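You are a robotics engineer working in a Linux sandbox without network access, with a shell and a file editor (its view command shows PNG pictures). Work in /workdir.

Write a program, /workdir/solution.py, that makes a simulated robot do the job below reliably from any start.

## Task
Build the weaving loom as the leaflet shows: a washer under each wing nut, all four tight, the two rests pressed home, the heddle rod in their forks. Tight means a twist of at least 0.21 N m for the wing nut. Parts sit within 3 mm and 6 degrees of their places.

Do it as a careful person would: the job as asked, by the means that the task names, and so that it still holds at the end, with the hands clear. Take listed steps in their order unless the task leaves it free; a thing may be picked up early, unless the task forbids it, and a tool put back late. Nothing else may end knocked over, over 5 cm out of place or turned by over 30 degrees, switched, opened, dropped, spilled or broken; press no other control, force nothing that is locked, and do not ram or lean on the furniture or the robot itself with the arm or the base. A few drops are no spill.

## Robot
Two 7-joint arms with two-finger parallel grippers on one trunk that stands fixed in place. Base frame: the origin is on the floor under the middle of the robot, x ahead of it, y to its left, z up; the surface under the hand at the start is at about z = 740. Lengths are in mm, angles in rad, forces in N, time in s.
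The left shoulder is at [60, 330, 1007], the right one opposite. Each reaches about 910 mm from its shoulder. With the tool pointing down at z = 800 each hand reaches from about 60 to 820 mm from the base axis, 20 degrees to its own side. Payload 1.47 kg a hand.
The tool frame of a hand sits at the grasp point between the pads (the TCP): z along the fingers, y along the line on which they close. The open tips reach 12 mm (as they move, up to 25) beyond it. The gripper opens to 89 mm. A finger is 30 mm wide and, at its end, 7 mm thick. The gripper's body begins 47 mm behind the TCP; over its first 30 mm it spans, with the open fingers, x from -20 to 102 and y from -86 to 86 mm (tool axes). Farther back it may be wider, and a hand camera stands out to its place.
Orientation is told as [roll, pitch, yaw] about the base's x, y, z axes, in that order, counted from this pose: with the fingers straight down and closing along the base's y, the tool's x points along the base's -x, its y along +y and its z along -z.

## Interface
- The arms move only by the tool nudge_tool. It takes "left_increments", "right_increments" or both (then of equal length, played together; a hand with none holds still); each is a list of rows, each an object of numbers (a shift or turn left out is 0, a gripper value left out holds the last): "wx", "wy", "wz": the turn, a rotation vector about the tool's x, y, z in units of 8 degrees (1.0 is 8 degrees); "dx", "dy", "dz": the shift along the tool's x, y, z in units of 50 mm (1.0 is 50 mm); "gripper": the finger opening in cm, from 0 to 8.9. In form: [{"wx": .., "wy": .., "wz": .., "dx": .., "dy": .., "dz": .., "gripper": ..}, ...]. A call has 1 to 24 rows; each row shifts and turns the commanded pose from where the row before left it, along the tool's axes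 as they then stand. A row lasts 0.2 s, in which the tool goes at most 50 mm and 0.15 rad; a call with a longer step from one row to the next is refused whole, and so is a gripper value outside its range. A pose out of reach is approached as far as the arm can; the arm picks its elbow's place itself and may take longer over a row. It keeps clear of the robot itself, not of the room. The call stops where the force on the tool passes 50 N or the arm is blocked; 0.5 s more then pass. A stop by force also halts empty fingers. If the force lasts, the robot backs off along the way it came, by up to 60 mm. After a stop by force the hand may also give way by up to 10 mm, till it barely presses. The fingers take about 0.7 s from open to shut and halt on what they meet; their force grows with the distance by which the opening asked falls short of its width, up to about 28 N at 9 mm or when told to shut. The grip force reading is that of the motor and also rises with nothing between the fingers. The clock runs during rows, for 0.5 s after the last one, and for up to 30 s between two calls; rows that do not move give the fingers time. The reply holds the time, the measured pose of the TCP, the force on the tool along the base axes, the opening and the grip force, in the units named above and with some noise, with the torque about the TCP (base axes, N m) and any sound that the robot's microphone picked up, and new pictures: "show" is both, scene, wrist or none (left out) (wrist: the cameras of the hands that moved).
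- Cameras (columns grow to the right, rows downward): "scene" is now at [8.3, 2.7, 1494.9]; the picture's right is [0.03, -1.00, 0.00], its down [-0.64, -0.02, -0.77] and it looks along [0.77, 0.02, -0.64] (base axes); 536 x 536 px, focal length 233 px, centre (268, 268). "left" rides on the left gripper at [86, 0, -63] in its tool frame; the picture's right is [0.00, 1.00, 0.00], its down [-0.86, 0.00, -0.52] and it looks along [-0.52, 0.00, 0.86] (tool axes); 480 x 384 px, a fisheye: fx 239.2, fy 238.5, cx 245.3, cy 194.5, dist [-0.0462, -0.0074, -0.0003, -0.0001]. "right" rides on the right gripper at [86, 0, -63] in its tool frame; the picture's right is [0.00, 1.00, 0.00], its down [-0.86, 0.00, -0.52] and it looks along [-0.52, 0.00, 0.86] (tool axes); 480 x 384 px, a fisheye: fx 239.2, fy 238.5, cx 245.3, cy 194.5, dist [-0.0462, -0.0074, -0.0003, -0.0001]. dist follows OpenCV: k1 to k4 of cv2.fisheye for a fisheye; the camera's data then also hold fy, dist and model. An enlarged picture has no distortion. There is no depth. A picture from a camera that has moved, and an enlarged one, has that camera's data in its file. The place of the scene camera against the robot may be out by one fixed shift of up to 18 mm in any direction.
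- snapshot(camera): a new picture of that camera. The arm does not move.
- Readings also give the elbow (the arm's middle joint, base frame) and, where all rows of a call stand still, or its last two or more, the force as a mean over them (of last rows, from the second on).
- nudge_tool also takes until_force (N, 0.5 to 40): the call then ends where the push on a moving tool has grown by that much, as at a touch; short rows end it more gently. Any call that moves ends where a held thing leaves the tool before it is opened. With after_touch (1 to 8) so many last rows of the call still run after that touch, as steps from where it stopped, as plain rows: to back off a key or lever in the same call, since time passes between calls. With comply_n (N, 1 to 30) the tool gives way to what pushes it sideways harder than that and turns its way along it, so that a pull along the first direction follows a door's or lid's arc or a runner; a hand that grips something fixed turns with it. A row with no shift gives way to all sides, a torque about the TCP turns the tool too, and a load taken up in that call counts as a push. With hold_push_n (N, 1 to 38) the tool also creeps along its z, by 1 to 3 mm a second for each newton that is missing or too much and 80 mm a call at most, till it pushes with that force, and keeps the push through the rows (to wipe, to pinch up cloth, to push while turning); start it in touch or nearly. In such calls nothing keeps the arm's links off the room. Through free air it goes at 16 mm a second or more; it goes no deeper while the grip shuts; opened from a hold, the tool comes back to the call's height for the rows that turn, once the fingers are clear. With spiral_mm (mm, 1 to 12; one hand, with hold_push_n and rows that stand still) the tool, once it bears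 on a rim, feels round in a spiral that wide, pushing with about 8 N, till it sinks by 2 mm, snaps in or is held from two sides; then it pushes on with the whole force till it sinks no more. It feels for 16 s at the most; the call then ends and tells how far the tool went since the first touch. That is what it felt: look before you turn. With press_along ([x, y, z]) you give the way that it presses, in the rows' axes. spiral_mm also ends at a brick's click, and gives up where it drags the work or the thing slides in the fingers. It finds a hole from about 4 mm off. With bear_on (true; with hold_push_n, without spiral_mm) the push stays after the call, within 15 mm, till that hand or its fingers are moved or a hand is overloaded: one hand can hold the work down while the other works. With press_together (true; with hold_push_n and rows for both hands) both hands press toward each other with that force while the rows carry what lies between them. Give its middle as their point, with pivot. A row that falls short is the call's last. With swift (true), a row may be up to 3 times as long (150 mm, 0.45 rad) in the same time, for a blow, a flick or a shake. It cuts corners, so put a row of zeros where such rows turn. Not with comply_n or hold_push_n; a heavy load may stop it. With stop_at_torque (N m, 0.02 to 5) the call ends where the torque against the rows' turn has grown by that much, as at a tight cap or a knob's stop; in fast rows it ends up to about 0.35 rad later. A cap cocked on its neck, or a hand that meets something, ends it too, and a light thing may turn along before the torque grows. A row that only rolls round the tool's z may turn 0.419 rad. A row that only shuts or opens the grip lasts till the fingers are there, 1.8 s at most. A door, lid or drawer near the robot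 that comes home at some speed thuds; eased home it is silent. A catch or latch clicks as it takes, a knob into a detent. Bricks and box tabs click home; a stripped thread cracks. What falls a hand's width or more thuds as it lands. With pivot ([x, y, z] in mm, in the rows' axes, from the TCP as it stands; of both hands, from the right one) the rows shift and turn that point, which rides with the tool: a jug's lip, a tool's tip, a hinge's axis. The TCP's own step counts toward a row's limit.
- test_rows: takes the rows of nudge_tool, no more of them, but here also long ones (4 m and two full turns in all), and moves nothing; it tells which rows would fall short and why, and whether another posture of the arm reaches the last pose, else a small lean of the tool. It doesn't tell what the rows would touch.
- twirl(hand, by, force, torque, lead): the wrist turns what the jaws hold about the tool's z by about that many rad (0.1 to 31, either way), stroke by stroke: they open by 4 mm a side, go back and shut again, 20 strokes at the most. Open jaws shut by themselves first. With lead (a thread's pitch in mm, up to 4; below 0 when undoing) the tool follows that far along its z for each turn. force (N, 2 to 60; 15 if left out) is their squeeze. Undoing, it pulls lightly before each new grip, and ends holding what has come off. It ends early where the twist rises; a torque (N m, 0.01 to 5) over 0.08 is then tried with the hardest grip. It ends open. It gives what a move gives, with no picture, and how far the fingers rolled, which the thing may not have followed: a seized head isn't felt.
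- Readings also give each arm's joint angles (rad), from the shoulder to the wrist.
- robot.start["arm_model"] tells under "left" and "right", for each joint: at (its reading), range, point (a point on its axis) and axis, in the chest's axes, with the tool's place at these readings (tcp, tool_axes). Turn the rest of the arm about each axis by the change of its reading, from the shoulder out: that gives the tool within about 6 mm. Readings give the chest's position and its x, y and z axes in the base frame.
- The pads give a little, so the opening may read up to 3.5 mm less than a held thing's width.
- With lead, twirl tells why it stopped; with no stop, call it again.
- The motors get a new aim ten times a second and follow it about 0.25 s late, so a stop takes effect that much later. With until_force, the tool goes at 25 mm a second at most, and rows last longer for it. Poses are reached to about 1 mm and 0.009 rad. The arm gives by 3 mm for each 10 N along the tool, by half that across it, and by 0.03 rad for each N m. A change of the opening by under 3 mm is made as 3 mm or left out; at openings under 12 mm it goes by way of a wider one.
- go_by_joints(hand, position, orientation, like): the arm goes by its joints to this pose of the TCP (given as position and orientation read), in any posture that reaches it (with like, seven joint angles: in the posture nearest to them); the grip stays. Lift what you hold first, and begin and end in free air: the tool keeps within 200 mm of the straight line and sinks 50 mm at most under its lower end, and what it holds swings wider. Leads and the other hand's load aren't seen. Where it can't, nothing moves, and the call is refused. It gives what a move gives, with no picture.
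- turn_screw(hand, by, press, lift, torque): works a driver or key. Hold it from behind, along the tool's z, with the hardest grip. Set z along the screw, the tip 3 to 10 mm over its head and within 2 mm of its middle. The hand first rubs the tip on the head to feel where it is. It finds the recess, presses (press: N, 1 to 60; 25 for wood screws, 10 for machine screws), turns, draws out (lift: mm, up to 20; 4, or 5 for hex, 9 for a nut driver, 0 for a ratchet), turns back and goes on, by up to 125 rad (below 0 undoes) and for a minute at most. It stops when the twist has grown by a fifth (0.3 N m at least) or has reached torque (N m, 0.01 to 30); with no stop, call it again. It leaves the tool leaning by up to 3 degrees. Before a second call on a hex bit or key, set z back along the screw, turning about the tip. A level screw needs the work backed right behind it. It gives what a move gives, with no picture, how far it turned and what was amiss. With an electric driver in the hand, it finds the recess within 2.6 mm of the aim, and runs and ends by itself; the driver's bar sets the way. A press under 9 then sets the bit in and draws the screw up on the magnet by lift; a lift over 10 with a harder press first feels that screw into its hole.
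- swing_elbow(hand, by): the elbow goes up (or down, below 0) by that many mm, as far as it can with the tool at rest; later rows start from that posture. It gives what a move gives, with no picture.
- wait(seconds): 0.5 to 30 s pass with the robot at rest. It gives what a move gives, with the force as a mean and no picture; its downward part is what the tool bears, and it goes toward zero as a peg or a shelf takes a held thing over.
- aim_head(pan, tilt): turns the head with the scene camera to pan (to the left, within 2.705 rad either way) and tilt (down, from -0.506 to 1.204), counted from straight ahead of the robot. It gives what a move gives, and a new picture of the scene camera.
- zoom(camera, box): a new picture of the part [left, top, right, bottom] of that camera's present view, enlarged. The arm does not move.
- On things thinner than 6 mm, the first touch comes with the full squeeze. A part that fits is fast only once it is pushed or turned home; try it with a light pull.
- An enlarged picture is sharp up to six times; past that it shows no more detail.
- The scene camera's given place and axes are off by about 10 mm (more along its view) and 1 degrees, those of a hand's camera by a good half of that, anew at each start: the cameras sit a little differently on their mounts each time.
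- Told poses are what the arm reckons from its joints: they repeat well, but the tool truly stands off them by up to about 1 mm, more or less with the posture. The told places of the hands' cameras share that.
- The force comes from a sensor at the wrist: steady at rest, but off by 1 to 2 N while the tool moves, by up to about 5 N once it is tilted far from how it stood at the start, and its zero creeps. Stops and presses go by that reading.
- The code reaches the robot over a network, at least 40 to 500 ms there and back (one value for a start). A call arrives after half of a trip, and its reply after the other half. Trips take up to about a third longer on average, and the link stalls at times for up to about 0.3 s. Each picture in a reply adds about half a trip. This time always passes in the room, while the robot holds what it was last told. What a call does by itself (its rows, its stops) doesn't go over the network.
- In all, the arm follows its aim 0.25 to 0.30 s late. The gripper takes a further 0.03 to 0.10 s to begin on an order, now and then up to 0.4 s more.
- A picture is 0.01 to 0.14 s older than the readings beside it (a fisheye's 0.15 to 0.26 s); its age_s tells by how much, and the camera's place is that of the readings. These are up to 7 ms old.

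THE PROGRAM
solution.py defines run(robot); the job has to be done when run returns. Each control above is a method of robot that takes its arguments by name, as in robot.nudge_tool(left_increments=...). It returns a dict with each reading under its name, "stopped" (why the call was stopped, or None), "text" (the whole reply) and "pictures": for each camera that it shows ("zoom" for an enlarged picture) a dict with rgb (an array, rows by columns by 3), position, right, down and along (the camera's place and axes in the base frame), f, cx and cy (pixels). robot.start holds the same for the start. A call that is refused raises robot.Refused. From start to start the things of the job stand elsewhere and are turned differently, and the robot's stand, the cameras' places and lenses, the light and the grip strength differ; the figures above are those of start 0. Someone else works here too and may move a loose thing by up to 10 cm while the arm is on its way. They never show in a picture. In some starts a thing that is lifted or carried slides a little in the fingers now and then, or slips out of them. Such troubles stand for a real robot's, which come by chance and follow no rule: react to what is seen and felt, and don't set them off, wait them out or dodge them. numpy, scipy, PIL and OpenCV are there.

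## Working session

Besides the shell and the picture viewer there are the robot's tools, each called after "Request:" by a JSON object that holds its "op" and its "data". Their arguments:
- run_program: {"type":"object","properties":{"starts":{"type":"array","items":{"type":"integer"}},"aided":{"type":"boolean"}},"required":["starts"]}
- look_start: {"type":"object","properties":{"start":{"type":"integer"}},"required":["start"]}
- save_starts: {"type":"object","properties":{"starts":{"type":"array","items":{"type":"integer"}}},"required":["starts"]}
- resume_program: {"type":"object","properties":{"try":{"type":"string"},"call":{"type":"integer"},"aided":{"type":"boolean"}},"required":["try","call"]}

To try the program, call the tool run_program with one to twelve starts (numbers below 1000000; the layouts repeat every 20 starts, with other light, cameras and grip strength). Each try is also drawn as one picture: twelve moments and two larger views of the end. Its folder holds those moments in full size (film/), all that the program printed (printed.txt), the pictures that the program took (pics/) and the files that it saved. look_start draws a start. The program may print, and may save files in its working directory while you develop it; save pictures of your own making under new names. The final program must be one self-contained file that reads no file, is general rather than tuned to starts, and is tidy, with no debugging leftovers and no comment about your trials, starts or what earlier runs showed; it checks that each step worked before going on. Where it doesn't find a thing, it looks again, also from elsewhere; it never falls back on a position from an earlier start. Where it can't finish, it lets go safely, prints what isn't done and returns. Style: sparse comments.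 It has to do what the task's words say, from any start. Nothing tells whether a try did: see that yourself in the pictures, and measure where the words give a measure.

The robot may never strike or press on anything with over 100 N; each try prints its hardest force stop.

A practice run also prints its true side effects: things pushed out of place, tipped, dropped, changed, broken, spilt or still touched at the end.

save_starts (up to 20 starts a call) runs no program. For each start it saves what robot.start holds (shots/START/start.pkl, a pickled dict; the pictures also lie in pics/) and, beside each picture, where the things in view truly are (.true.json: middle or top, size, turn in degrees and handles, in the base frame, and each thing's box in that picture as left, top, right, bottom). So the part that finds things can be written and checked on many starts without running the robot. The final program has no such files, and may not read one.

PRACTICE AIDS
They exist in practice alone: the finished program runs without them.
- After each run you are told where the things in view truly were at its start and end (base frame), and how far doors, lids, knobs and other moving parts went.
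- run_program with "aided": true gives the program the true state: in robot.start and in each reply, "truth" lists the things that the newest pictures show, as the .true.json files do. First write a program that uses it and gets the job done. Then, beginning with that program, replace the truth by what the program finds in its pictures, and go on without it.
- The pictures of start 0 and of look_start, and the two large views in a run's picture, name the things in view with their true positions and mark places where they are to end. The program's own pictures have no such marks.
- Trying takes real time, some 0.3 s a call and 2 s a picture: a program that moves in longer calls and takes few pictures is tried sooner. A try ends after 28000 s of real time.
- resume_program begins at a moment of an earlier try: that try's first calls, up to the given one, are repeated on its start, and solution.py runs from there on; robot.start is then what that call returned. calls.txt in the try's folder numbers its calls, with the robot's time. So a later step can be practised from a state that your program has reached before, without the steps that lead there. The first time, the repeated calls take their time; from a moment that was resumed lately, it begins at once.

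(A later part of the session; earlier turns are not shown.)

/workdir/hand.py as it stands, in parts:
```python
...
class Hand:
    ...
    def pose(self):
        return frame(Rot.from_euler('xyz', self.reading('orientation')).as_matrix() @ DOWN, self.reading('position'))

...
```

Request:
{"op": "run_program", "data": {"starts": [120,121,122,123,125,127,128,129]}}

```text
start 120: the program ran to its end; ended at 236 s after 143 calls; force stops 0; side effects: none; picture: runs/016_start120/film.png
truly, at the start (base frame, mm): loom rail middle [660.0, 229.0, 773.0], turned 11.0 degrees; warp beam middle [659.0, 385.0, 761.0], turned 0.0 degrees; warp beam middle [706.0, 442.0, 761.0], turned -178.0 degrees; steel washer middle [569.0, -125.0, 758.0], turned -90.0 degrees; steel washer middle [629.0, -125.0, 758.0], turned -90.0 degrees; heddle rod middle [679.0, -67.0, 760.0], turned -90.0 degrees; heddle rest middle [765.0, -304.0, 757.0], turned 51.0 degrees; heddle rest middle [793.0, -139.0, 757.0], turned -25.0 degrees; wing nut middle [741.0, -238.0, 755.0], turned -52.0 degrees; wing nut middle [627.0, -328.0, 748.0], turned -5.0 degrees; wing nut middle [691.0, -229.0, 754.0], turned 126.0 degrees; wing nut middle [738.0, -177.0, 754.0], turned -174.0 degrees; loom rail middle [594.0, 55.0, 773.0], turned 33.0 degrees; work board middle [689.0, 120.0, 751.0], turned -90.0 degrees
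truly, at the end (base frame, mm): loom rail middle [660.0, 229.0, 773.0], turned 11.0 degrees; warp beam middle [659.0, 385.0, 761.0], turned 0.0 degrees; warp beam middle [706.0, 442.0, 761.0], turned -178.0 degrees; steel washer middle [569.0, -125.0, 758.0], turned -90.0 degrees; steel washer middle [629.0, -125.0, 758.0], turned -90.0 degrees; heddle rod middle [679.0, -67.0, 760.0], turned -90.0 degrees; heddle rest middle [765.0, -304.0, 757.0], turned 51.0 degrees; heddle rest middle [793.0, -139.0, 757.0], turned -25.0 degrees; wing nut middle [414.0, 124.0, 749.0], turned -18.0 degrees; wing nut middle [627.0, -329.0, 748.0], turned -5.0 degrees; wing nut middle [691.0, -229.0, 754.0], turned 126.0 degrees; wing nut middle [377.0, -34.0, 749.0], turned -157.0 degrees; loom rail middle [594.0, 55.0, 773.0], turned 33.0 degrees; work board middle [689.0, 120.0, 751.0], turned -90.0 degrees

start 121: the program ran to its end; ended at 185 s after 121 calls; force stops 0; side effects: none; picture: runs/016_start121/film.png
truly, at the start (base frame, mm): loom rail middle [700.0, 263.0, 773.0], turned 101.0 degrees; warp beam middle [609.0, 435.0, 761.0], turned 0.0 degrees; warp beam middle [701.0, 524.0, 761.0], turned -18.0 degrees; steel washer middle [519.0, -75.0, 758.0], turned -90.0 degrees; steel washer middle [579.0, -75.0, 758.0], turned -90.0 degrees; steel washer middle [639.0, -75.0, 758.0], turned -90.0 degrees; heddle rod middle [629.0, -17.0, 760.0], turned -90.0 degrees; heddle rest middle [725.0, -162.0, 757.0], turned 20.0 degrees; heddle rest middle [716.0, -280.0, 755.0], turned -111.0 degrees; wing nut middle [493.0, -158.0, 755.0], turned -165.0 degrees; wing nut middle [564.0, -120.0, 754.0], turned -49.0 degrees; wing nut middle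 [539.0, -165.0, 754.0], turned 164.0 degrees; wing nut middle [592.0, -198.0, 754.0], turned 139.0 degrees; loom rail middle [505.0, 141.0, 773.0], turned 58.0 degrees; work board middle [639.0, 170.0, 751.0], turned -90.0 degrees
truly, at the end (base frame, mm): loom rail middle [700.0, 263.0, 773.0], turned 101.0 degrees; warp beam middle [609.0, 435.0, 761.0], turned 0.0 degrees; warp beam middle [701.0, 524.0, 761.0], turned -18.0 degrees; steel washer middle [519.0, -75.0, 758.0], turned -90.0 degrees; steel washer middle [579.0, -75.0, 758.0], turned -90.0 degrees; heddle rod middle [629.0, -17.0, 760.0], turned -90.0 degrees; heddle rest middle [725.0, -162.0, 757.0], turned 20.0 degrees; heddle rest middle [716.0, -280.0, 755.0], turned -111.0 degrees; wing nut middle [369.0, -83.0, 749.0], turned -117.0 degrees; wing nut middle [328.0, 15.0, 749.0], turned -151.0 degrees; wing nut middle [499.0, -445.0, 745.0], turned 138.0 degrees; wing nut middle [592.0, -198.0, 754.0], turned 139.0 degrees; loom rail middle [505.0, 141.0, 773.0], turned 58.0 degrees; pompom kit box middle [294.0, -609.0, 758.0], turned 3.0 degrees; label feeder middle [535.0, -664.0, 777.0], turned -90.0 degrees; yarn skein middle [299.0, -699.0, 759.0], turned 4.0 degrees

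start 122: the program ran to its end; ended at 114 s after 80 calls; force stops 0; side effects: loom nut0 is still touched; picture: runs/016_start122/film.png
truly, at the start (base frame, mm): loom rail middle [703.0, 205.0, 773.0], turned -134.0 degrees; warp beam middle [609.0, 435.0, 761.0], turned 0.0 degrees; warp beam middle [539.0, 526.0, 761.0], turned -153.0 degrees; steel washer middle [519.0, -75.0, 758.0], turned -90.0 degrees; steel washer middle [579.0, -75.0, 758.0], turned -90.0 degrees; steel washer middle [639.0, -75.0, 758.0], turned -90.0 degrees; heddle rod middle [629.0, -17.0, 760.0], turned -90.0 degrees; heddle rest middle [569.0, -253.0, 757.0], turned -81.0 degrees; heddle rest middle [719.0, -219.0, 757.0], turned 34.0 degrees; wing nut middle [505.0, -239.0, 755.0], turned -16.0 degrees; wing nut middle [648.0, -246.0, 754.0], turned 71.0 degrees; wing nut middle [734.0, -144.0, 754.0], turned 151.0 degrees; wing nut middle [574.0, -143.0, 754.0], turned 73.0 degrees; loom rail middle [510.0, 265.0, 773.0], turned 105.0 degrees; work board middle [639.0, 170.0, 751.0], turned -90.0 degrees
truly, at the end (base frame, mm): loom rail middle [703.0, 205.0, 773.0], turned -134.0 degrees; warp beam middle [609.0, 435.0, 761.0], turned 0.0 degrees; warp beam middle [539.0, 526.0, 761.0], turned -153.0 degrees; steel washer middle [519.0, -75.0, 758.0], turned -90.0 degrees; steel washer middle [579.0, -75.0, 758.0], turned -90.0 degrees; steel washer middle [639.0, -75.0, 758.0], turned -90.0 degrees; steel washer middle [699.0, -75.0, 758.0], turned -90.0 degrees; heddle rod middle [629.0, -17.0, 760.0], turned -90.0 degrees; heddle rest middle [569.0, -253.0, 757.0], turned -81.0 degrees; heddle rest middle [719.0, -219.0, 757.0], turned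 34.0 degrees; wing nut middle [406.0, -240.0, 909.0], turned -16.0 degrees; wing nut middle [648.0, -246.0, 754.0], turned 71.0 degrees; wing nut middle [734.0, -144.0, 754.0], turned 151.0 degrees; wing nut middle [574.0, -143.0, 754.0], turned 73.0 degrees; loom rail middle [510.0, 265.0, 773.0], turned 105.0 degrees; pompom kit box middle [294.0, -609.0, 758.0], turned 3.0 degrees
rgs)
  File "solution.py", line 1707, in g
    return a(**k)
    return self._answer()
           ~~~~~~~~~~~~^^
Refused: it found no way there; nothing moved

start 123: the program ran to its end; ended at 132 s after 94 calls; force stops 3, the hardest at 50 N; side effects: loom nut0 is still touched; loom nut2 is still touched; picture: runs/016_start123/film.png
truly, at the start (base frame, mm): loom rail middle [766.0, 282.0, 773.0], turned -126.0 degrees; warp beam middle [659.0, 435.0, 761.0], turned 0.0 degrees; warp beam middle [702.0, 522.0, 761.0], turned -170.0 degrees; steel washer middle [569.0, -75.0, 758.0], turned -90.0 degrees; steel washer middle [629.0, -75.0, 758.0], turned -90.0 degrees; heddle rod middle [679.0, -17.0, 760.0], turned -90.0 degrees; heddle rest middle [745.0, -212.0, 757.0], turned -7.0 degrees; heddle rest middle [686.0, -170.0, 757.0], turned -111.0 degrees; wing nut middle [618.0, -292.0, 746.0], turned 16.0 degrees; wing nut middle [727.0, -259.0, 754.0], turned -118.0 degrees; wing nut middle [550.0, -141.0, 754.0], turned 115.0 degrees; wing nut middle [780.0, -121.0, 754.0], turned -138.0 degrees; loom rail middle [570.0, 215.0, 773.0], turned 61.0 degrees; work board middle [689.0, 170.0, 751.0], turned -90.0 degrees
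truly, at the end (base frame, mm): loom rail middle [766.0, 282.0, 773.0], turned -126.0 degrees; warp beam middle [659.0, 435.0, 761.0], turned 0.0 degrees; warp beam middle [702.0, 522.0, 761.0], turned -170.0 degrees; steel washer middle [569.0, -75.0, 758.0], turned -90.0 degrees; steel washer middle [629.0, -75.0, 758.0], turned -90.0 degrees; heddle rod middle [679.0, -17.0, 760.0], turned -90.0 degrees; heddle rest middle [745.0, -212.0, 757.0], turned -7.0 degrees; heddle rest middle [686.0, -170.0, 757.0], turned -111.0 degrees; wing nut middle [518.0, -291.0, 911.0], turned 17.0 degrees; wing nut middle [727.0, -259.0, 754.0], turned -118.0 degrees; wing nut middle [377.0, -520.0, 960.0], turned 82.0 degrees; loom rail middle [570.0, 215.0, 773.0], turned 61.0 degrees; pompom kit box middle [344.0, -609.0, 758.0], turned 3.0 degrees; yarn skein middle [349.0, -699.0, 759.0], turned 4.0 degrees; label feeder middle [585.0, -664.0, 777.0], turned -90.0 degrees; yarn skein middle [349.0, -784.0, 759.0], turned 1.0 degrees
rgs)
  File "solution.py", line 1707, in g
    return a(**k)
    return self._answer()
           ~~~~~~~~~~~~^^
Refused: it found no way there; nothing moved

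start 125: the program ran to its end; ended at 90 s after 66 calls; force stops 0; side effects: none; picture: runs/016_start125/film.png
truly, at the start (base frame, mm): loom rail middle [689.0, 315.0, 773.0], turned 0.0 degrees; warp beam middle [659.0, 385.0, 761.0], turned 0.0 degrees; warp beam middle [613.0, 486.0, 761.0], turned -169.0 degrees; steel washer middle [569.0, -125.0, 758.0], turned -90.0 degrees; heddle rod middle [679.0, -67.0, 760.0], turned -90.0 degrees; heddle rest middle [715.0, -191.0, 757.0], turned -155.0 degrees; heddle rest middle [778.0, -294.0, 757.0], turned 147.0 degrees; wing nut middle [672.0, -294.0, 755.0], turned 164.0 degrees; wing nut middle [553.0, -215.0, 754.0], turned -102.0 degrees; wing nut middle [626.0, -224.0, 754.0], turned -177.0 degrees; wing nut middle [757.0, -242.0, 754.0], turned 118.0 degrees; loom rail middle [541.0, 101.0, 773.0], turned -169.0 degrees; work board middle [689.0, 120.0, 751.0], turned -90.0 degrees
truly, at the end (base frame, mm): loom rail middle [689.0, 315.0, 773.0], turned 0.0 degrees; warp beam middle [659.0, 385.0, 761.0], turned 0.0 degrees; warp beam middle [613.0, 486.0, 761.0], turned -169.0 degrees; steel washer middle [569.0, -125.0, 758.0], turned -90.0 degrees; steel washer middle [629.0, -125.0, 758.0], turned -90.0 degrees; heddle rod middle [679.0, -67.0, 760.0], turned -90.0 degrees; heddle rest middle [715.0, -191.0, 757.0], turned -155.0 degrees; heddle rest middle [778.0, -294.0, 757.0], turned 147.0 degrees; wing nut middle [672.0, -294.0, 755.0], turned 164.0 degrees; wing nut middle [553.0, -215.0, 754.0], turned -102.0 degrees; wing nut middle [626.0, -224.0, 754.0], turned -177.0 degrees; wing nut middle [757.0, -242.0, 754.0], turned 118.0 degrees; loom rail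 middle [541.0, 101.0, 773.0], turned -169.0 degrees; pompom kit box middle [344.0, -659.0, 758.0], turned 3.0 degrees; yarn skein middle [349.0, -749.0, 759.0], turned 4.0 degrees; label feeder middle [585.0, -714.0, 777.0], turned -90.0 degrees
rgs)
  File "solution.py", line 1707, in g
    return a(**k)
    return self._answer()
           ~~~~~~~~~~~~^^
Refused: it found no way there; nothing moved

start 127: the program ran to its end; ended at 275 s after 143 calls; force stops 0; side effects: loom nut1 is still touched; picture: runs/016_start127/film.png
truly, at the start (base frame, mm): loom rail middle [622.0, 230.0, 773.0], turned 91.0 degrees; warp beam middle [655.0, 586.0, 761.0], turned -7.0 degrees; warp beam middle [675.0, 461.0, 761.0], turned -37.0 degrees; steel washer middle [519.0, -75.0, 758.0], turned -90.0 degrees; steel washer middle [579.0, -75.0, 758.0], turned -90.0 degrees; steel washer middle [639.0, -75.0, 758.0], turned -90.0 degrees; heddle rod middle [629.0, -17.0, 760.0], turned -90.0 degrees; heddle rest middle [608.0, -267.0, 757.0], turned 167.0 degrees; heddle rest middle [607.0, -235.0, 774.0], turned 167.0 degrees; wing nut middle [664.0, -278.0, 747.0], turned -99.0 degrees; wing nut middle [746.0, -116.0, 755.0], turned -30.0 degrees; wing nut middle [731.0, -185.0, 754.0], turned -126.0 degrees; wing nut middle [706.0, -233.0, 754.0], turned -86.0 degrees; loom rail middle [468.0, 177.0, 773.0], turned -136.0 degrees; work board middle [639.0, 170.0, 751.0], turned -90.0 degrees
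truly, at the end (base frame, mm): loom rail middle [622.0, 230.0, 773.0], turned 91.0 degrees; warp beam middle [655.0, 586.0, 761.0], turned -7.0 degrees; warp beam middle [675.0, 461.0, 761.0], turned -37.0 degrees; steel washer middle [519.0, -75.0, 758.0], turned -90.0 degrees; steel washer middle [579.0, -75.0, 758.0], turned -90.0 degrees; steel washer middle [639.0, -75.0, 758.0], turned -90.0 degrees; steel washer middle [699.0, -75.0, 758.0], turned -90.0 degrees; heddle rod middle [629.0, -17.0, 760.0], turned -90.0 degrees; heddle rest middle [608.0, -267.0, 757.0], turned 167.0 degrees; heddle rest middle [607.0, -235.0, 774.0], turned 167.0 degrees; wing nut middle [664.0, -278.0, 747.0], turned -99.0 degrees; wing nut middle [645.0, -115.0, 910.0], turned -33.0 degrees; wing nut middle [409.0, -177.0, 749.0], turned -64.0 degrees; wing nut middle [365.0, -83.0, 749.0], turned -153.0 degrees; loom rail middle [468.0, 177.0, 773.0], turned -136.0 degrees; work board middle [639.0, 170.0, 751.0], turned -90.0 degrees
rgs)
  File "solution.py", line 1707, in g
    return a(**k)
    return self._answer()
           ~~~~~~~~~~~~^^
Refused: it found no way there; nothing moved

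start 128: the program ran to its end; ended at 266 s after 158 calls; force stops 0; side effects: loom nut2 is still touched; picture: runs/016_start128/film.png
truly, at the start (base frame, mm): loom rail middle [647.0, 184.0, 773.0], turned 171.0 degrees; warp beam middle [609.0, 285.0, 761.0], turned 0.0 degrees; warp beam middle [580.0, 398.0, 761.0], turned 176.0 degrees; steel washer middle [519.0, -225.0, 758.0], turned -90.0 degrees; steel washer middle [579.0, -225.0, 758.0], turned -90.0 degrees; steel washer middle [639.0, -225.0, 758.0], turned -90.0 degrees; heddle rod middle [629.0, -167.0, 760.0], turned -90.0 degrees; heddle rest middle [657.0, -353.0, 776.0], turned 86.0 degrees; heddle rest middle [698.0, -386.0, 757.0], turned -47.0 degrees; wing nut middle [605.0, -386.0, 754.0], turned -9.0 degrees; wing nut middle [695.0, -328.0, 755.0], turned 107.0 degrees; wing nut middle [741.0, -342.0, 754.0], turned 156.0 degrees; wing nut middle [507.0, -430.0, 747.0], turned -141.0 degrees; loom rail middle [468.0, 23.0, 773.0], turned 160.0 degrees; work board middle [639.0, 20.0, 751.0], turned -90.0 degrees
truly, at the end (base frame, mm): loom rail middle [647.0, 184.0, 773.0], turned 171.0 degrees; warp beam middle [609.0, 285.0, 761.0], turned 0.0 degrees; warp beam middle [580.0, 398.0, 761.0], turned 176.0 degrees; steel washer middle [519.0, -225.0, 758.0], turned -90.0 degrees; heddle rod middle [629.0, -167.0, 760.0], turned -90.0 degrees; heddle rest middle [657.0, -353.0, 776.0], turned 86.0 degrees; heddle rest middle [698.0, -386.0, 757.0], turned -47.0 degrees; wing nut middle [408.0, -79.0, 749.0], turned -93.0 degrees; wing nut middle [329.0, -83.0, 749.0], turned -115.0 degrees; wing nut middle [405.0, 170.0, 910.0], turned -127.0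 degrees; wing nut middle [507.0, -430.0, 747.0], turned -141.0 degrees; loom rail middle [468.0, 23.0, 773.0], turned 160.0 degrees; work board middle [639.0, 20.0, 751.0], turned -90.0 degrees
rgs)
  File "solution.py", line 1707, in g
    return a(**k)
    return self._answer()
           ~~~~~~~~~~~~^^
Refused: it found no way there; nothing moved

start 129: the program ran to its end; ended at 198 s after 128 calls; force stops 0; side effects: loom nut3 is still touched; picture: runs/016_start129/film.png
truly, at the start (base frame, mm): loom rail middle [812.0, 152.0, 773.0], turned -104.0 degrees; warp beam middle [659.0, 335.0, 761.0], turned 0.0 degrees; warp beam middle [637.0, 491.0, 761.0], turned 86.0 degrees; steel washer middle [569.0, -175.0, 758.0], turned -90.0 degrees; steel washer middle [629.0, -175.0, 758.0], turned -90.0 degrees; heddle rod middle [679.0, -117.0, 760.0], turned -90.0 degrees; heddle rest middle [593.0, -356.0, 757.0], turned 98.0 degrees; heddle rest middle [756.0, -355.0, 757.0], turned -24.0 degrees; wing nut middle [789.0, -232.0, 755.0], turned 36.0 degrees; wing nut middle [693.0, -347.0, 754.0], turned 163.0 degrees; wing nut middle [646.0, -293.0, 754.0], turned 0.0 degrees; wing nut middle [648.0, -216.0, 754.0], turned -59.0 degrees; loom rail middle [530.0, 43.0, 773.0], turned -179.0 degrees; work board middle [689.0, 70.0, 751.0], turned -90.0 degrees
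truly, at the end (base frame, mm): loom rail middle [812.0, 152.0, 773.0], turned -104.0 degrees; warp beam middle [659.0, 335.0, 761.0], turned 0.0 degrees; warp beam middle [637.0, 491.0, 761.0], turned 86.0 degrees; steel washer middle [569.0, -175.0, 758.0], turned -90.0 degrees; steel washer middle [629.0, -175.0, 758.0], turned -90.0 degrees; steel washer middle [689.0, -175.0, 758.0], turned -90.0 degrees; steel washer middle [749.0, -175.0, 758.0], turned -90.0 degrees; heddle rod middle [679.0, -117.0, 760.0], turned -90.0 degrees; heddle rest middle [593.0, -356.0, 757.0], turned 98.0 degrees; heddle rest middle [756.0, -355.0, 757.0], turned -24.0 degrees; wing nut middle [788.0, -233.0, 755.0], turned 35.0 degrees; wing nut middle [693.0, -347.0, 754.0], turned 163.0 degrees; wing nut middle [470.0, -66.0, 746.0], turned -15.0 degrees; wing nut middle [548.0, -216.0, 909.0], turned -59.0 degrees; loom rail middle [530.0, 43.0, 773.0], turned -179.0 degrees; work board middle [689.0, 70.0, 751.0], turned -90.0 degrees
rgs)
  File "solution.py", line 1707, in g
    return a(**k)
    return self._answer()
           ~~~~~~~~~~~~^^
Refused: it found no way there; nothing moved
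```

```bash
cd /workdir; ls -d runs/01[5-9]*; tail -qn1 runs/01[5-9]*/dev.log
```

```text
runs/015_start110
runs/016_start120
runs/016_start121
runs/016_start122
runs/016_start123
runs/016_start125
runs/016_start127
runs/016_start128
runs/016_start129
 623.4 #507 END real 2252 cpu 12
 235.4 #143 END real 694 cpu 44
 185.1 #121 END real 562 cpu 33
 113.4 #80 END real 314 cpu 22
 132.1 #94 END real 382 cpu 27
  89.3 #66 END real 241 cpu 22
 274.8 #143 END real 790 cpu 37
 265.3 #158 END real 774 cpu 45
 197.5 #128 END real 553 cpu 32
```

```bash
cd /workdir && cat > lg <<'EOF'
#!/bin/bash
# usage: lg run [from-time] [width]
grep -v '^ *\(File\|~\|try\|\^\|return\|raise\|[a-z_]*\.[a-z_]*(\|if \|for \|self\.\|[a-z_, ]* = \)' runs/$1/dev.log | grep -v '^$' | awk -v t=${2:-0} '($1+0>=t || $1+0==0) {print}' | sed 's/; the commanded pose.*//; s/stopped in row/row/; s/the force on the tool changed by as much as was asked/touch/; s/ \.\.//g; s/  */ /g' | cut -c1-${3:-170}
EOF
chmod +x lg; ./lg 015_start110; ./lg 016_start123 60
```

```text
 516.3 #428 stand_up <wing nut [ 606.6 -169.4 758.9] yaw -2.7 tilt 115.3>
 516.3 #428 study <wing nut [ 606.6 -169.4 758.9] yaw -2.7 tilt 115.3>
 520.3 #432 inspect v0 r <wing nut [ 606.3 -169.3 758. ] yaw -1.2 tilt 116.5> d [-0.2 0.8 0.5 -2.1 1.7 -9.6] met 0.82
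 520.3 #433 inspect v1 r <wing nut [ 646. -212.4 757.9] yaw -67.5 tilt 115.9> d [-0.4 0.3 0.2 -0.2 1. -4.4] met 0.77
 520.3 #434 inspect v2 r <wing nut [ 600.7 -120.9 757.9] yaw -115.4 tilt 115.7> d [ -0.4 -2.2 0.2 -78.3 3.8 -0.6] met 0.74
 520.3 #434 fetch <wing nut [ 606.3 -169.3 758. ] yaw -1.2 tilt 116.5>
 520.3 #434 first_carry <wing nut [ 606.3 -169.3 758. ] yaw -1.2 tilt 116.5> -> (<left c2.8 w32+14 p67/r0->p-25 [417. 17. 743.]> True) 0.4s
 533.2 #440 inspect v3 l <wing nut [ 606.9 -167.5 758. ] yaw -1.7 tilt 116.5> d [ 0.5 -0.8 1.6 -0.1 0.5 0.7] met 0.65
 533.2 #440 take <wing nut [ 606.9 -167.5 758. ] yaw -1.7 tilt 116.5> <left c2.0 w32+14 p67/r0->p-25 [417. 17. 743.]>
 541.1 #446 ! nudge_tool row 6 (left hand): the arm was blocked (forearm on something outside)
 541.1 #446 lower 23.38 miss [ 4.35 -1.6 ] F [-0.7 0.5 1.5] w 46.1
 542.9 #447 ! nudge_tool None | the left forearm leant on something, up to 9 N hardest press of base, trunk or arm so far: 55 N stops so far: 1
 542.9 #447 first_carry <wing nut [ 606.9 -167.5 758. ] yaw -1.7 tilt 116.5> -> (<left c2.3 w32+14 p67/r0->p-25 [417. 17. 743.]> True) 0.2s
 544.3 #448 ! nudge_tool None | hardest press of base, trunk or arm so far: 55 N stops so far: 1
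 544.3 #449 inspect v4 l <wing nut [ 607. -167.6 758.3] yaw -2.4 tilt 116.5> d [ 0.1 -0.2 -0.2 0.2 0. 2.5] met 0.67
 544.3 #449 take <wing nut [ 607. -167.6 758.3] yaw -2.4 tilt 116.5> <left c3.4 w32+14 p67/r-2->p-25 [417. 17. 743.]>
 546.1 #450 ! nudge_tool None | hardest press of base, trunk or arm so far: 55 N stops so far: 1
 547.1 #451 ! nudge_tool None | hardest press of base, trunk or arm so far: 55 N stops so far: 1
 548.1 #452 ! nudge_tool None | hardest press of base, trunk or arm so far: 55 N stops so far: 1
 549.1 #453 ! nudge_tool None | hardest press of base, trunk or arm so far: 55 N stops so far: 1
 550.1 #454 ! nudge_tool None | hardest press of base, trunk or arm so far: 55 N stops so far: 1
 553.2 #455 ! nudge_tool None | the left forearm leant on something, up to 40 N hardest press of base, trunk or arm so far: 55 N stops so far: 1
 553.2 #455 lower 14.05 miss [ 3.21 -3.42] F [-0.6 0.6 1.1] w 46.1
 555.0 #456 ! nudge_tool None | the left forearm leant on something, up to 39 N hardest press of base, trunk or arm so far: 55 N stops so far: 1
 555.0 #456 first_carry <wing nut [ 607. -167.6 758.3] yaw -2.4 tilt 116.5> -> (<left c2.7 w32+14 p57/r2->p-27 [459. 18. 744.]> True) 0.5s
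 556.9 #457 ! nudge_tool None | hardest press of base, trunk or arm so far: 55 N stops so far: 1
 556.9 #458 inspect v5 l <wing nut [ 606.9 -167.7 758. ] yaw -1.4 tilt 116.4> d [-0.1 0.3 0. 0. -0.4 -3. ] met 0.69
 556.9 #458 take <wing nut [ 606.9 -167.7 758. ] yaw -1.4 tilt 116.4> <left c1.9 w32+14 p63/r0->p-21 [459. 18. 744.]>
 558.7 #459 ! nudge_tool None | hardest press of base, trunk or arm so far: 55 N stops so far: 1
 559.7 #460 ! nudge_tool None | hardest press of base, trunk or arm so far: 55 N stops so far: 1
 560.7 #461 ! nudge_tool None | hardest press of base, trunk or arm so far: 55 N stops so far: 1
 561.7 #462 ! nudge_tool None | hardest press of base, trunk or arm so far: 55 N stops so far: 1
 562.7 #463 ! nudge_tool None | hardest press of base, trunk or arm so far: 55 N stops so far: 1
 565.8 #464 ! nudge_tool None | the left forearm leant on something, up to 19 N hardest press of base, trunk or arm so far: 55 N stops so far: 1
 565.8 #464 lower 4.57 miss [ 2.2 -0.67] F [-0.6 0.4 1.3] w 46.1
 567.6 #465 ! nudge_tool None | the left forearm leant on something, up to 20 N hardest press of base, trunk or arm so far: 55 N stops so far: 1
 567.6 #465 first_carry <wing nut [ 606.9 -167.7 758. ] yaw -1.4 tilt 116.4> -> (<left c2.3 w32+14 p67/r0->p-25 [417. 17. 743.]> True) 0.3s
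 569.1 #466 ! nudge_tool None | hardest press of base, trunk or arm so far: 55 N stops so far: 1
 569.1 #467 inspect v6 l <wing nut [ 607. -167.6 758.1] yaw -1.8 tilt 116.5> d [ 0.2 -0.2 0.1 -0.2 0.2 1.4] met 0.63
 569.1 #467 take <wing nut [ 607. -167.6 758.1] yaw -1.8 tilt 116.5> <left c2.0 w32+14 p67/r1->p-25 [417. 17. 743.]>
 570.8 #468 ! nudge_tool None | hardest press of base, trunk or arm so far: 55 N stops so far: 1
 571.8 #469 ! nudge_tool None | hardest press of base, trunk or arm so far: 55 N stops so far: 1
 572.8 #470 ! nudge_tool None | hardest press of base, trunk or arm so far: 55 N stops so far: 1
 573.8 #471 ! nudge_tool None | hardest press of base, trunk or arm so far: 55 N stops so far: 1
 576.2 #472 ! nudge_tool row 7 (left hand): the arm was blocked (forearm on something outside)
 576.2 #472 lower 22.15 miss [ 6.21 -1.36] F [-0.8 0.4 1.1] w 46.1
 578.0 #473 ! nudge_tool None | the left forearm leant on something, up to 5 N hardest press of base, trunk or arm so far: 55 N stops so far: 2
 578.0 #473 first_carry <wing nut [ 607. -167.6 758.1] yaw -1.8 tilt 116.5> -> (<left c2.3 w32+14 p67/r1->p-25 [417. 17. 743.]> True) 0.2s
 579.4 #474 ! nudge_tool None | hardest press of base, trunk or arm so far: 55 N stops so far: 2
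 579.4 #475 inspect v7 l <wing nut [ 606.9 -167.3 758.4] yaw -0.3 tilt 116.4> d [-0.1 -0.4 0.1 0.2 -0. -6.1] met 0.70
 579.4 #475 take <wing nut [ 606.9 -167.3 758.4] yaw -0.3 tilt 116.4> <left c2.2 w32+14 p67/r-2->p-25 [417. 17. 743.]>
 581.1 #476 ! nudge_tool None | hardest press of base, trunk or arm so far: 55 N stops so far: 2
 582.2 #477 ! nudge_tool None | hardest press of base, trunk or arm so far: 55 N stops so far: 2
 583.2 #478 ! nudge_tool None | hardest press of base, trunk or arm so far: 55 N stops so far: 2
 584.2 #479 ! nudge_tool None | hardest press of base, trunk or arm so far: 55 N stops so far: 2
 585.2 #480 ! nudge_tool None | hardest press of base, trunk or arm so far: 55 N stops so far: 2
 587.7 #481 ! nudge_tool row 8 (left hand): the arm was blocked (forearm on something outside)
 587.7 #481 lower 21.00 miss [ 5.02 -2.55] F [-0.7 0.5 1.2] w 46.1
 589.5 #482 ! nudge_tool None | the left forearm leant on something, up to 5 N hardest press of base, trunk or arm so far: 55 N stops so far: 3
 589.5 #482 first_carry <wing nut [ 606.9 -167.3 758.4] yaw -0.3 tilt 116.4> -> (<left c2.6 w32+14 p67/r-2->p-25 [417. 17. 743.]> True) 0.2s
 591.0 #483 ! nudge_tool None | hardest press of base, trunk or arm so far: 55 N stops so far: 3
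 591.0 #484 inspect v8 l <wing nut [ 607. -167.5 758.6] yaw -0.0 tilt 116.5> d [ 0.1 -0. -0.3 -0.2 0. -0.9] met 0.70
 591.0 #484 take <wing nut [ 607. -167.5 758.6] yaw -0.0 tilt 116.5> <left c4.2 w32+5 p67/r1->p-25 [417. 17. 743.]>
 592.8 #485 ! nudge_tool None | hardest press of base, trunk or arm so far: 55 N stops so far: 3
 593.9 #486 ! nudge_tool None | hardest press of base, trunk or arm so far: 55 N stops so far: 3
 594.9 #487 ! nudge_tool None | hardest press of base, trunk or arm so far: 55 N stops so far: 3
 597.9 #488 ! nudge_tool None | the left forearm leant on something, up to 36 N hardest press of base, trunk or arm so far: 55 N stops so far: 3
 597.9 #488 lower 13.57 miss [ 4.71 -1.07] F [-0.9 0.3 1.4] w 36.8
 599.8 #489 ! nudge_tool None | the left forearm leant on something, up to 36 N hardest press of base, trunk or arm so far: 55 N stops so far: 3
 599.8 #489 first_carry <wing nut [ 607. -167.5 758.6] yaw -0.0 tilt 116.5> -> (<left c2.7 w32+14 p57/r-3->p-27 [459. 18. 744.]> True) 0.1s
 601.3 #490 ! nudge_tool None | hardest press of base, trunk or arm so far: 55 N stops so far: 3
 601.3 #491 inspect v9 l <wing nut [ 607. -167.9 758. ] yaw -1.4 tilt 116.5> d [ 0. 0.7 -0.1 0.1 -0.2 5.8] met 0.69
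 601.3 #491 take <wing nut [ 607. -167.9 758. ] yaw -1.4 tilt 116.5> <left c1.9 w32+14 p63/r0->p-21 [459. 18. 744.]>
 603.0 #492 ! nudge_tool None | hardest press of base, trunk or arm so far: 55 N stops so far: 3
 604.0 #493 ! nudge_tool None | hardest press of base, trunk or arm so far: 55 N stops so far: 3
 605.1 #494 ! nudge_tool None | hardest press of base, trunk or arm so far: 55 N stops so far: 3
 606.1 #495 ! nudge_tool None | hardest press of base, trunk or arm so far: 55 N stops so far: 3
 607.1 #496 ! nudge_tool None | hardest press of base, trunk or arm so far: 55 N stops so far: 3
 610.1 #497 ! nudge_tool None | the left forearm leant on something, up to 17 N hardest press of base, trunk or arm so far: 55 N stops so far: 3
 610.1 #497 lower 2.78 miss [ 1.89 -0.4 ] F [-1.1 0.6 1.1] w 46.1
 612.0 #498 ! nudge_tool None | the left forearm leant on something, up to 17 N hardest press of base, trunk or arm so far: 55 N stops so far: 3
 612.0 #498 first_carry <wing nut [ 607. -167.9 758. ] yaw -1.4 tilt 116.5> -> (<left c2.3 w32+14 p67/r0->p-25 [417. 17. 743.]> True) 0.2s
 613.3 #499 ! nudge_tool None | hardest press of base, trunk or arm so far: 55 N stops so far: 3
 613.3 #500 inspect v10 l <wing nut [ 606.9 -167.7 758.4] yaw -0.4 tilt 116.5> d [-0.1 -0.5 -0. -0. 0.3 -4.6] met 0.67
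 613.3 #500 take <wing nut [ 606.9 -167.7 758.4] yaw -0.4 tilt 116.5> <left c2.2 w32+14 p67/r-2->p-25 [417. 17. 743.]>
 615.1 #501 ! nudge_tool None | hardest press of base, trunk or arm so far: 55 N stops so far: 3
 616.1 #502 ! nudge_tool None | hardest press of base, trunk or arm so far: 55 N stops so far: 3
 617.1 #503 ! nudge_tool None | hardest press of base, trunk or arm so far: 55 N stops so far: 3
 618.1 #504 ! nudge_tool None | hardest press of base, trunk or arm so far: 55 N stops so far: 3
 619.1 #505 ! nudge_tool None | hardest press of base, trunk or arm so far: 55 N stops so far: 3
 621.5 #506 ! nudge_tool row 8 (left hand): the arm was blocked (forearm on something outside)
 621.5 #506 lower 20.82 miss [ 3.8 -2.81] F [-0.8 0.4 1.2] w 46.1
 623.4 #507 ! nudge_tool None | the left forearm leant on something, up to 5 N hardest press of base, trunk or arm so far: 55 N stops so far: 4
 623.4 #507 Traceback (most recent call last):
<run_path>.Trouble: a wing nut could not be taken
 623.4 #507 END real 2252 cpu 12
 0.0 #0 prepare
 66.5 #51 inspect v28 r <wing nut [ 734.9 -263. 757.9] yaw 61.7 tilt 115.9> d [ 0.2 0.4 -1.1 -2.9 0.6 2.3] met 0.64
 66.5 #52 inspect v29 r <rest [ 747.6 -200.5 758.3] yaw 172.5 tilt 91.6> d [-1.2 -0.9 1.1 -2.2 -0.9 -0.2] met 0.54
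 66.5 #53 inspect v30 r <rest [ 699.4 -175.7 757.5] yaw 68.2 tilt 90.6> d [-0.7 0.4 -1.5 0.3 0.7 -2.2] met 0.59
 66.5 #53 study <wing nut [ 619. -298. 752.8] yaw -3.9 tilt 108.7>
 73.6 #57 inspect v31 r <wing nut [ 621.3 -300.3 747.1] yaw 15.8 tilt 97.3> d [ 4.5 4.6 -0.6 17.9 -18.4 -68.9] met 0.58
 73.6 #57 study <wing nut [ 544.4 -143.4 760.6] yaw -61.0 tilt 115.4>
 79.7 #61 inspect v32 r <wing nut [ 544.1 -144.3 758.1] yaw -65.3 tilt 116.3> d [ 0.1 2.6 0.5 -1.3 -1.8 20.5] met 0.77
 79.7 #61 study <wing nut [ 785.5 -126.7 757.8] yaw 40.6 tilt 114.4>
 85.1 #65 inspect v33 r <wing nut [ 786.4 -126.9 758. ] yaw 41.7 tilt 116.3> d [ 0.5 0.2 -0.7 -3.4 -1.3 -1.5] met 0.77
 85.1 #65 SAVED studied
 85.1 #65 stand_up <wing nut [ 544.1 -144.3 758.1] yaw -65.3 tilt 116.3>
 85.1 #65 fetch <wing nut [ 544.1 -144.3 758.1] yaw -65.3 tilt 116.3>
 85.1 #65 first_carry <wing nut [ 544.1 -144.3 758.1] yaw -65.3 tilt 116.3> -> (<right c5.6 w32+14 p0/r1->p0 [416. 13. 749.]> False) 3.7s
 94.5 #69 inspect v34 r <wing nut [ 544.3 -143.7 758.5] yaw -66.2 tilt 117.3> d [-0.4 -0.5 0.1 -1.8 -0.7 4.7] met 0.77
 94.5 #69 take <wing nut [ 544.3 -143.7 758.5] yaw -66.2 tilt 117.3> <right c0.7 w32+14 p0/r-1->p1 [416. 13. 749.]>
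 102.7 #74 lower -1.52 miss [-0.04 0.44] F [ 0. -0.2 2. ] w 46.1
 104.4 #75 ! nudge_tool row 1 (right hand): the force on the tool passed its limit at 50 N (the readings are from after the stop)
 104.4 #75 grip 0 32.0
 105.2 #76 ! nudge_tool row 1 (right hand): the force on the tool passed its limit at 50 N (the readings are from after the stop)
 105.2 #76 TROUBLE the right hand was stopped: row 1 (right hand): the force on the tool passed its limit at 50 N (the readings are from after the stop)
 105.9 #77 ! nudge_tool row 1 (right hand): the force on the tool passed its limit at 50 N (the readings are from after the stop)
 108.0 #78 ! nudge_tool None | stops so far: 3, the hardest at 50 N
 108.0 #78 stand_up <wing nut [ 621.3 -300.3 747.1] yaw 15.8 tilt 97.3>
 108.0 #78 fetch <wing nut [ 621.3 -300.3 747.1] yaw 15.8 tilt 97.3>
 108.0 #78 first_carry <wing nut [ 621.3 -300.3 747.1] yaw 15.8 tilt 97.3> -> (<left c3.7 w32+14 p48/r-5->p-25 [417. 17. 743.]> True) 0.4s
 109.7 #79 ! nudge_tool None | stops so far: 3, the hardest at 50 N
 111.4 #80 ! go_by_joints None | stops so far: 3, the hardest at 50 N
 112.7 #81 ! nudge_tool None | stops so far: 3, the hardest at 50 N
 116.2 #82 ! go_by_joints None | stops so far: 3, the hardest at 50 N
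 118.5 #83 ! nudge_tool None | stops so far: 3, the hardest at 50 N
 118.5 #84 inspect v35 l <wing nut [ 620.7 -300.3 747.1] yaw 16.3 tilt 98.3> d [-0.5 -0.1 0.2 -1.7 -0.5 -2.3] met 0.65
 118.5 #84 take <wing nut [ 620.7 -300.3 747.1] yaw 16.3 tilt 98.3> <left c3.1 w32+14 p47/r-7->p-26 [417. 17. 743.]>
 120.4 #85 ! nudge_tool None | stops so far: 3, the hardest at 50 N
 121.5 #86 ! nudge_tool None | stops so far: 3, the hardest at 50 N
 122.6 #87 ! nudge_tool None | stops so far: 3, the hardest at 50 N
 123.7 #88 ! nudge_tool None | stops so far: 3, the hardest at 50 N
 126.5 #89 ! nudge_tool row 9 (left hand): touch
 126.5 #89 lower 0.49 miss [-1.24 -0.57] F [-2. 2.3 2.5] w 46.1
 128.1 #90 ! nudge_tool None | stops so far: 3, the hardest at 50 N
 128.1 #90 grip 0 31.7
 130.0 #91 ! nudge_tool None | stops so far: 3, the hardest at 50 N
 130.0 #92 regard v36 l w 31.7 [-4.3 -1.5 30.6] yaw -93.0 tilt 129.0 d [ 1.4 0.3 -0.4 -0.6 -12.9 -7.1] met 0.88
 130.0 #92 put <left c3.1 w32+14 p47/r-7->p-26 [417. 17. 743.]>
 132.1 #93 ! nudge_tool None | stops so far: 3, the hardest at 50 N
 132.1 #94 Traceback (most recent call last):
 orientation=Rot.from_matrix(goal[:3, :3] @ DOWN).as_euler('xyz').tolist())
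Refused: it found no way there; nothing moved
 132.1 #94 END real 382 cpu 27
```

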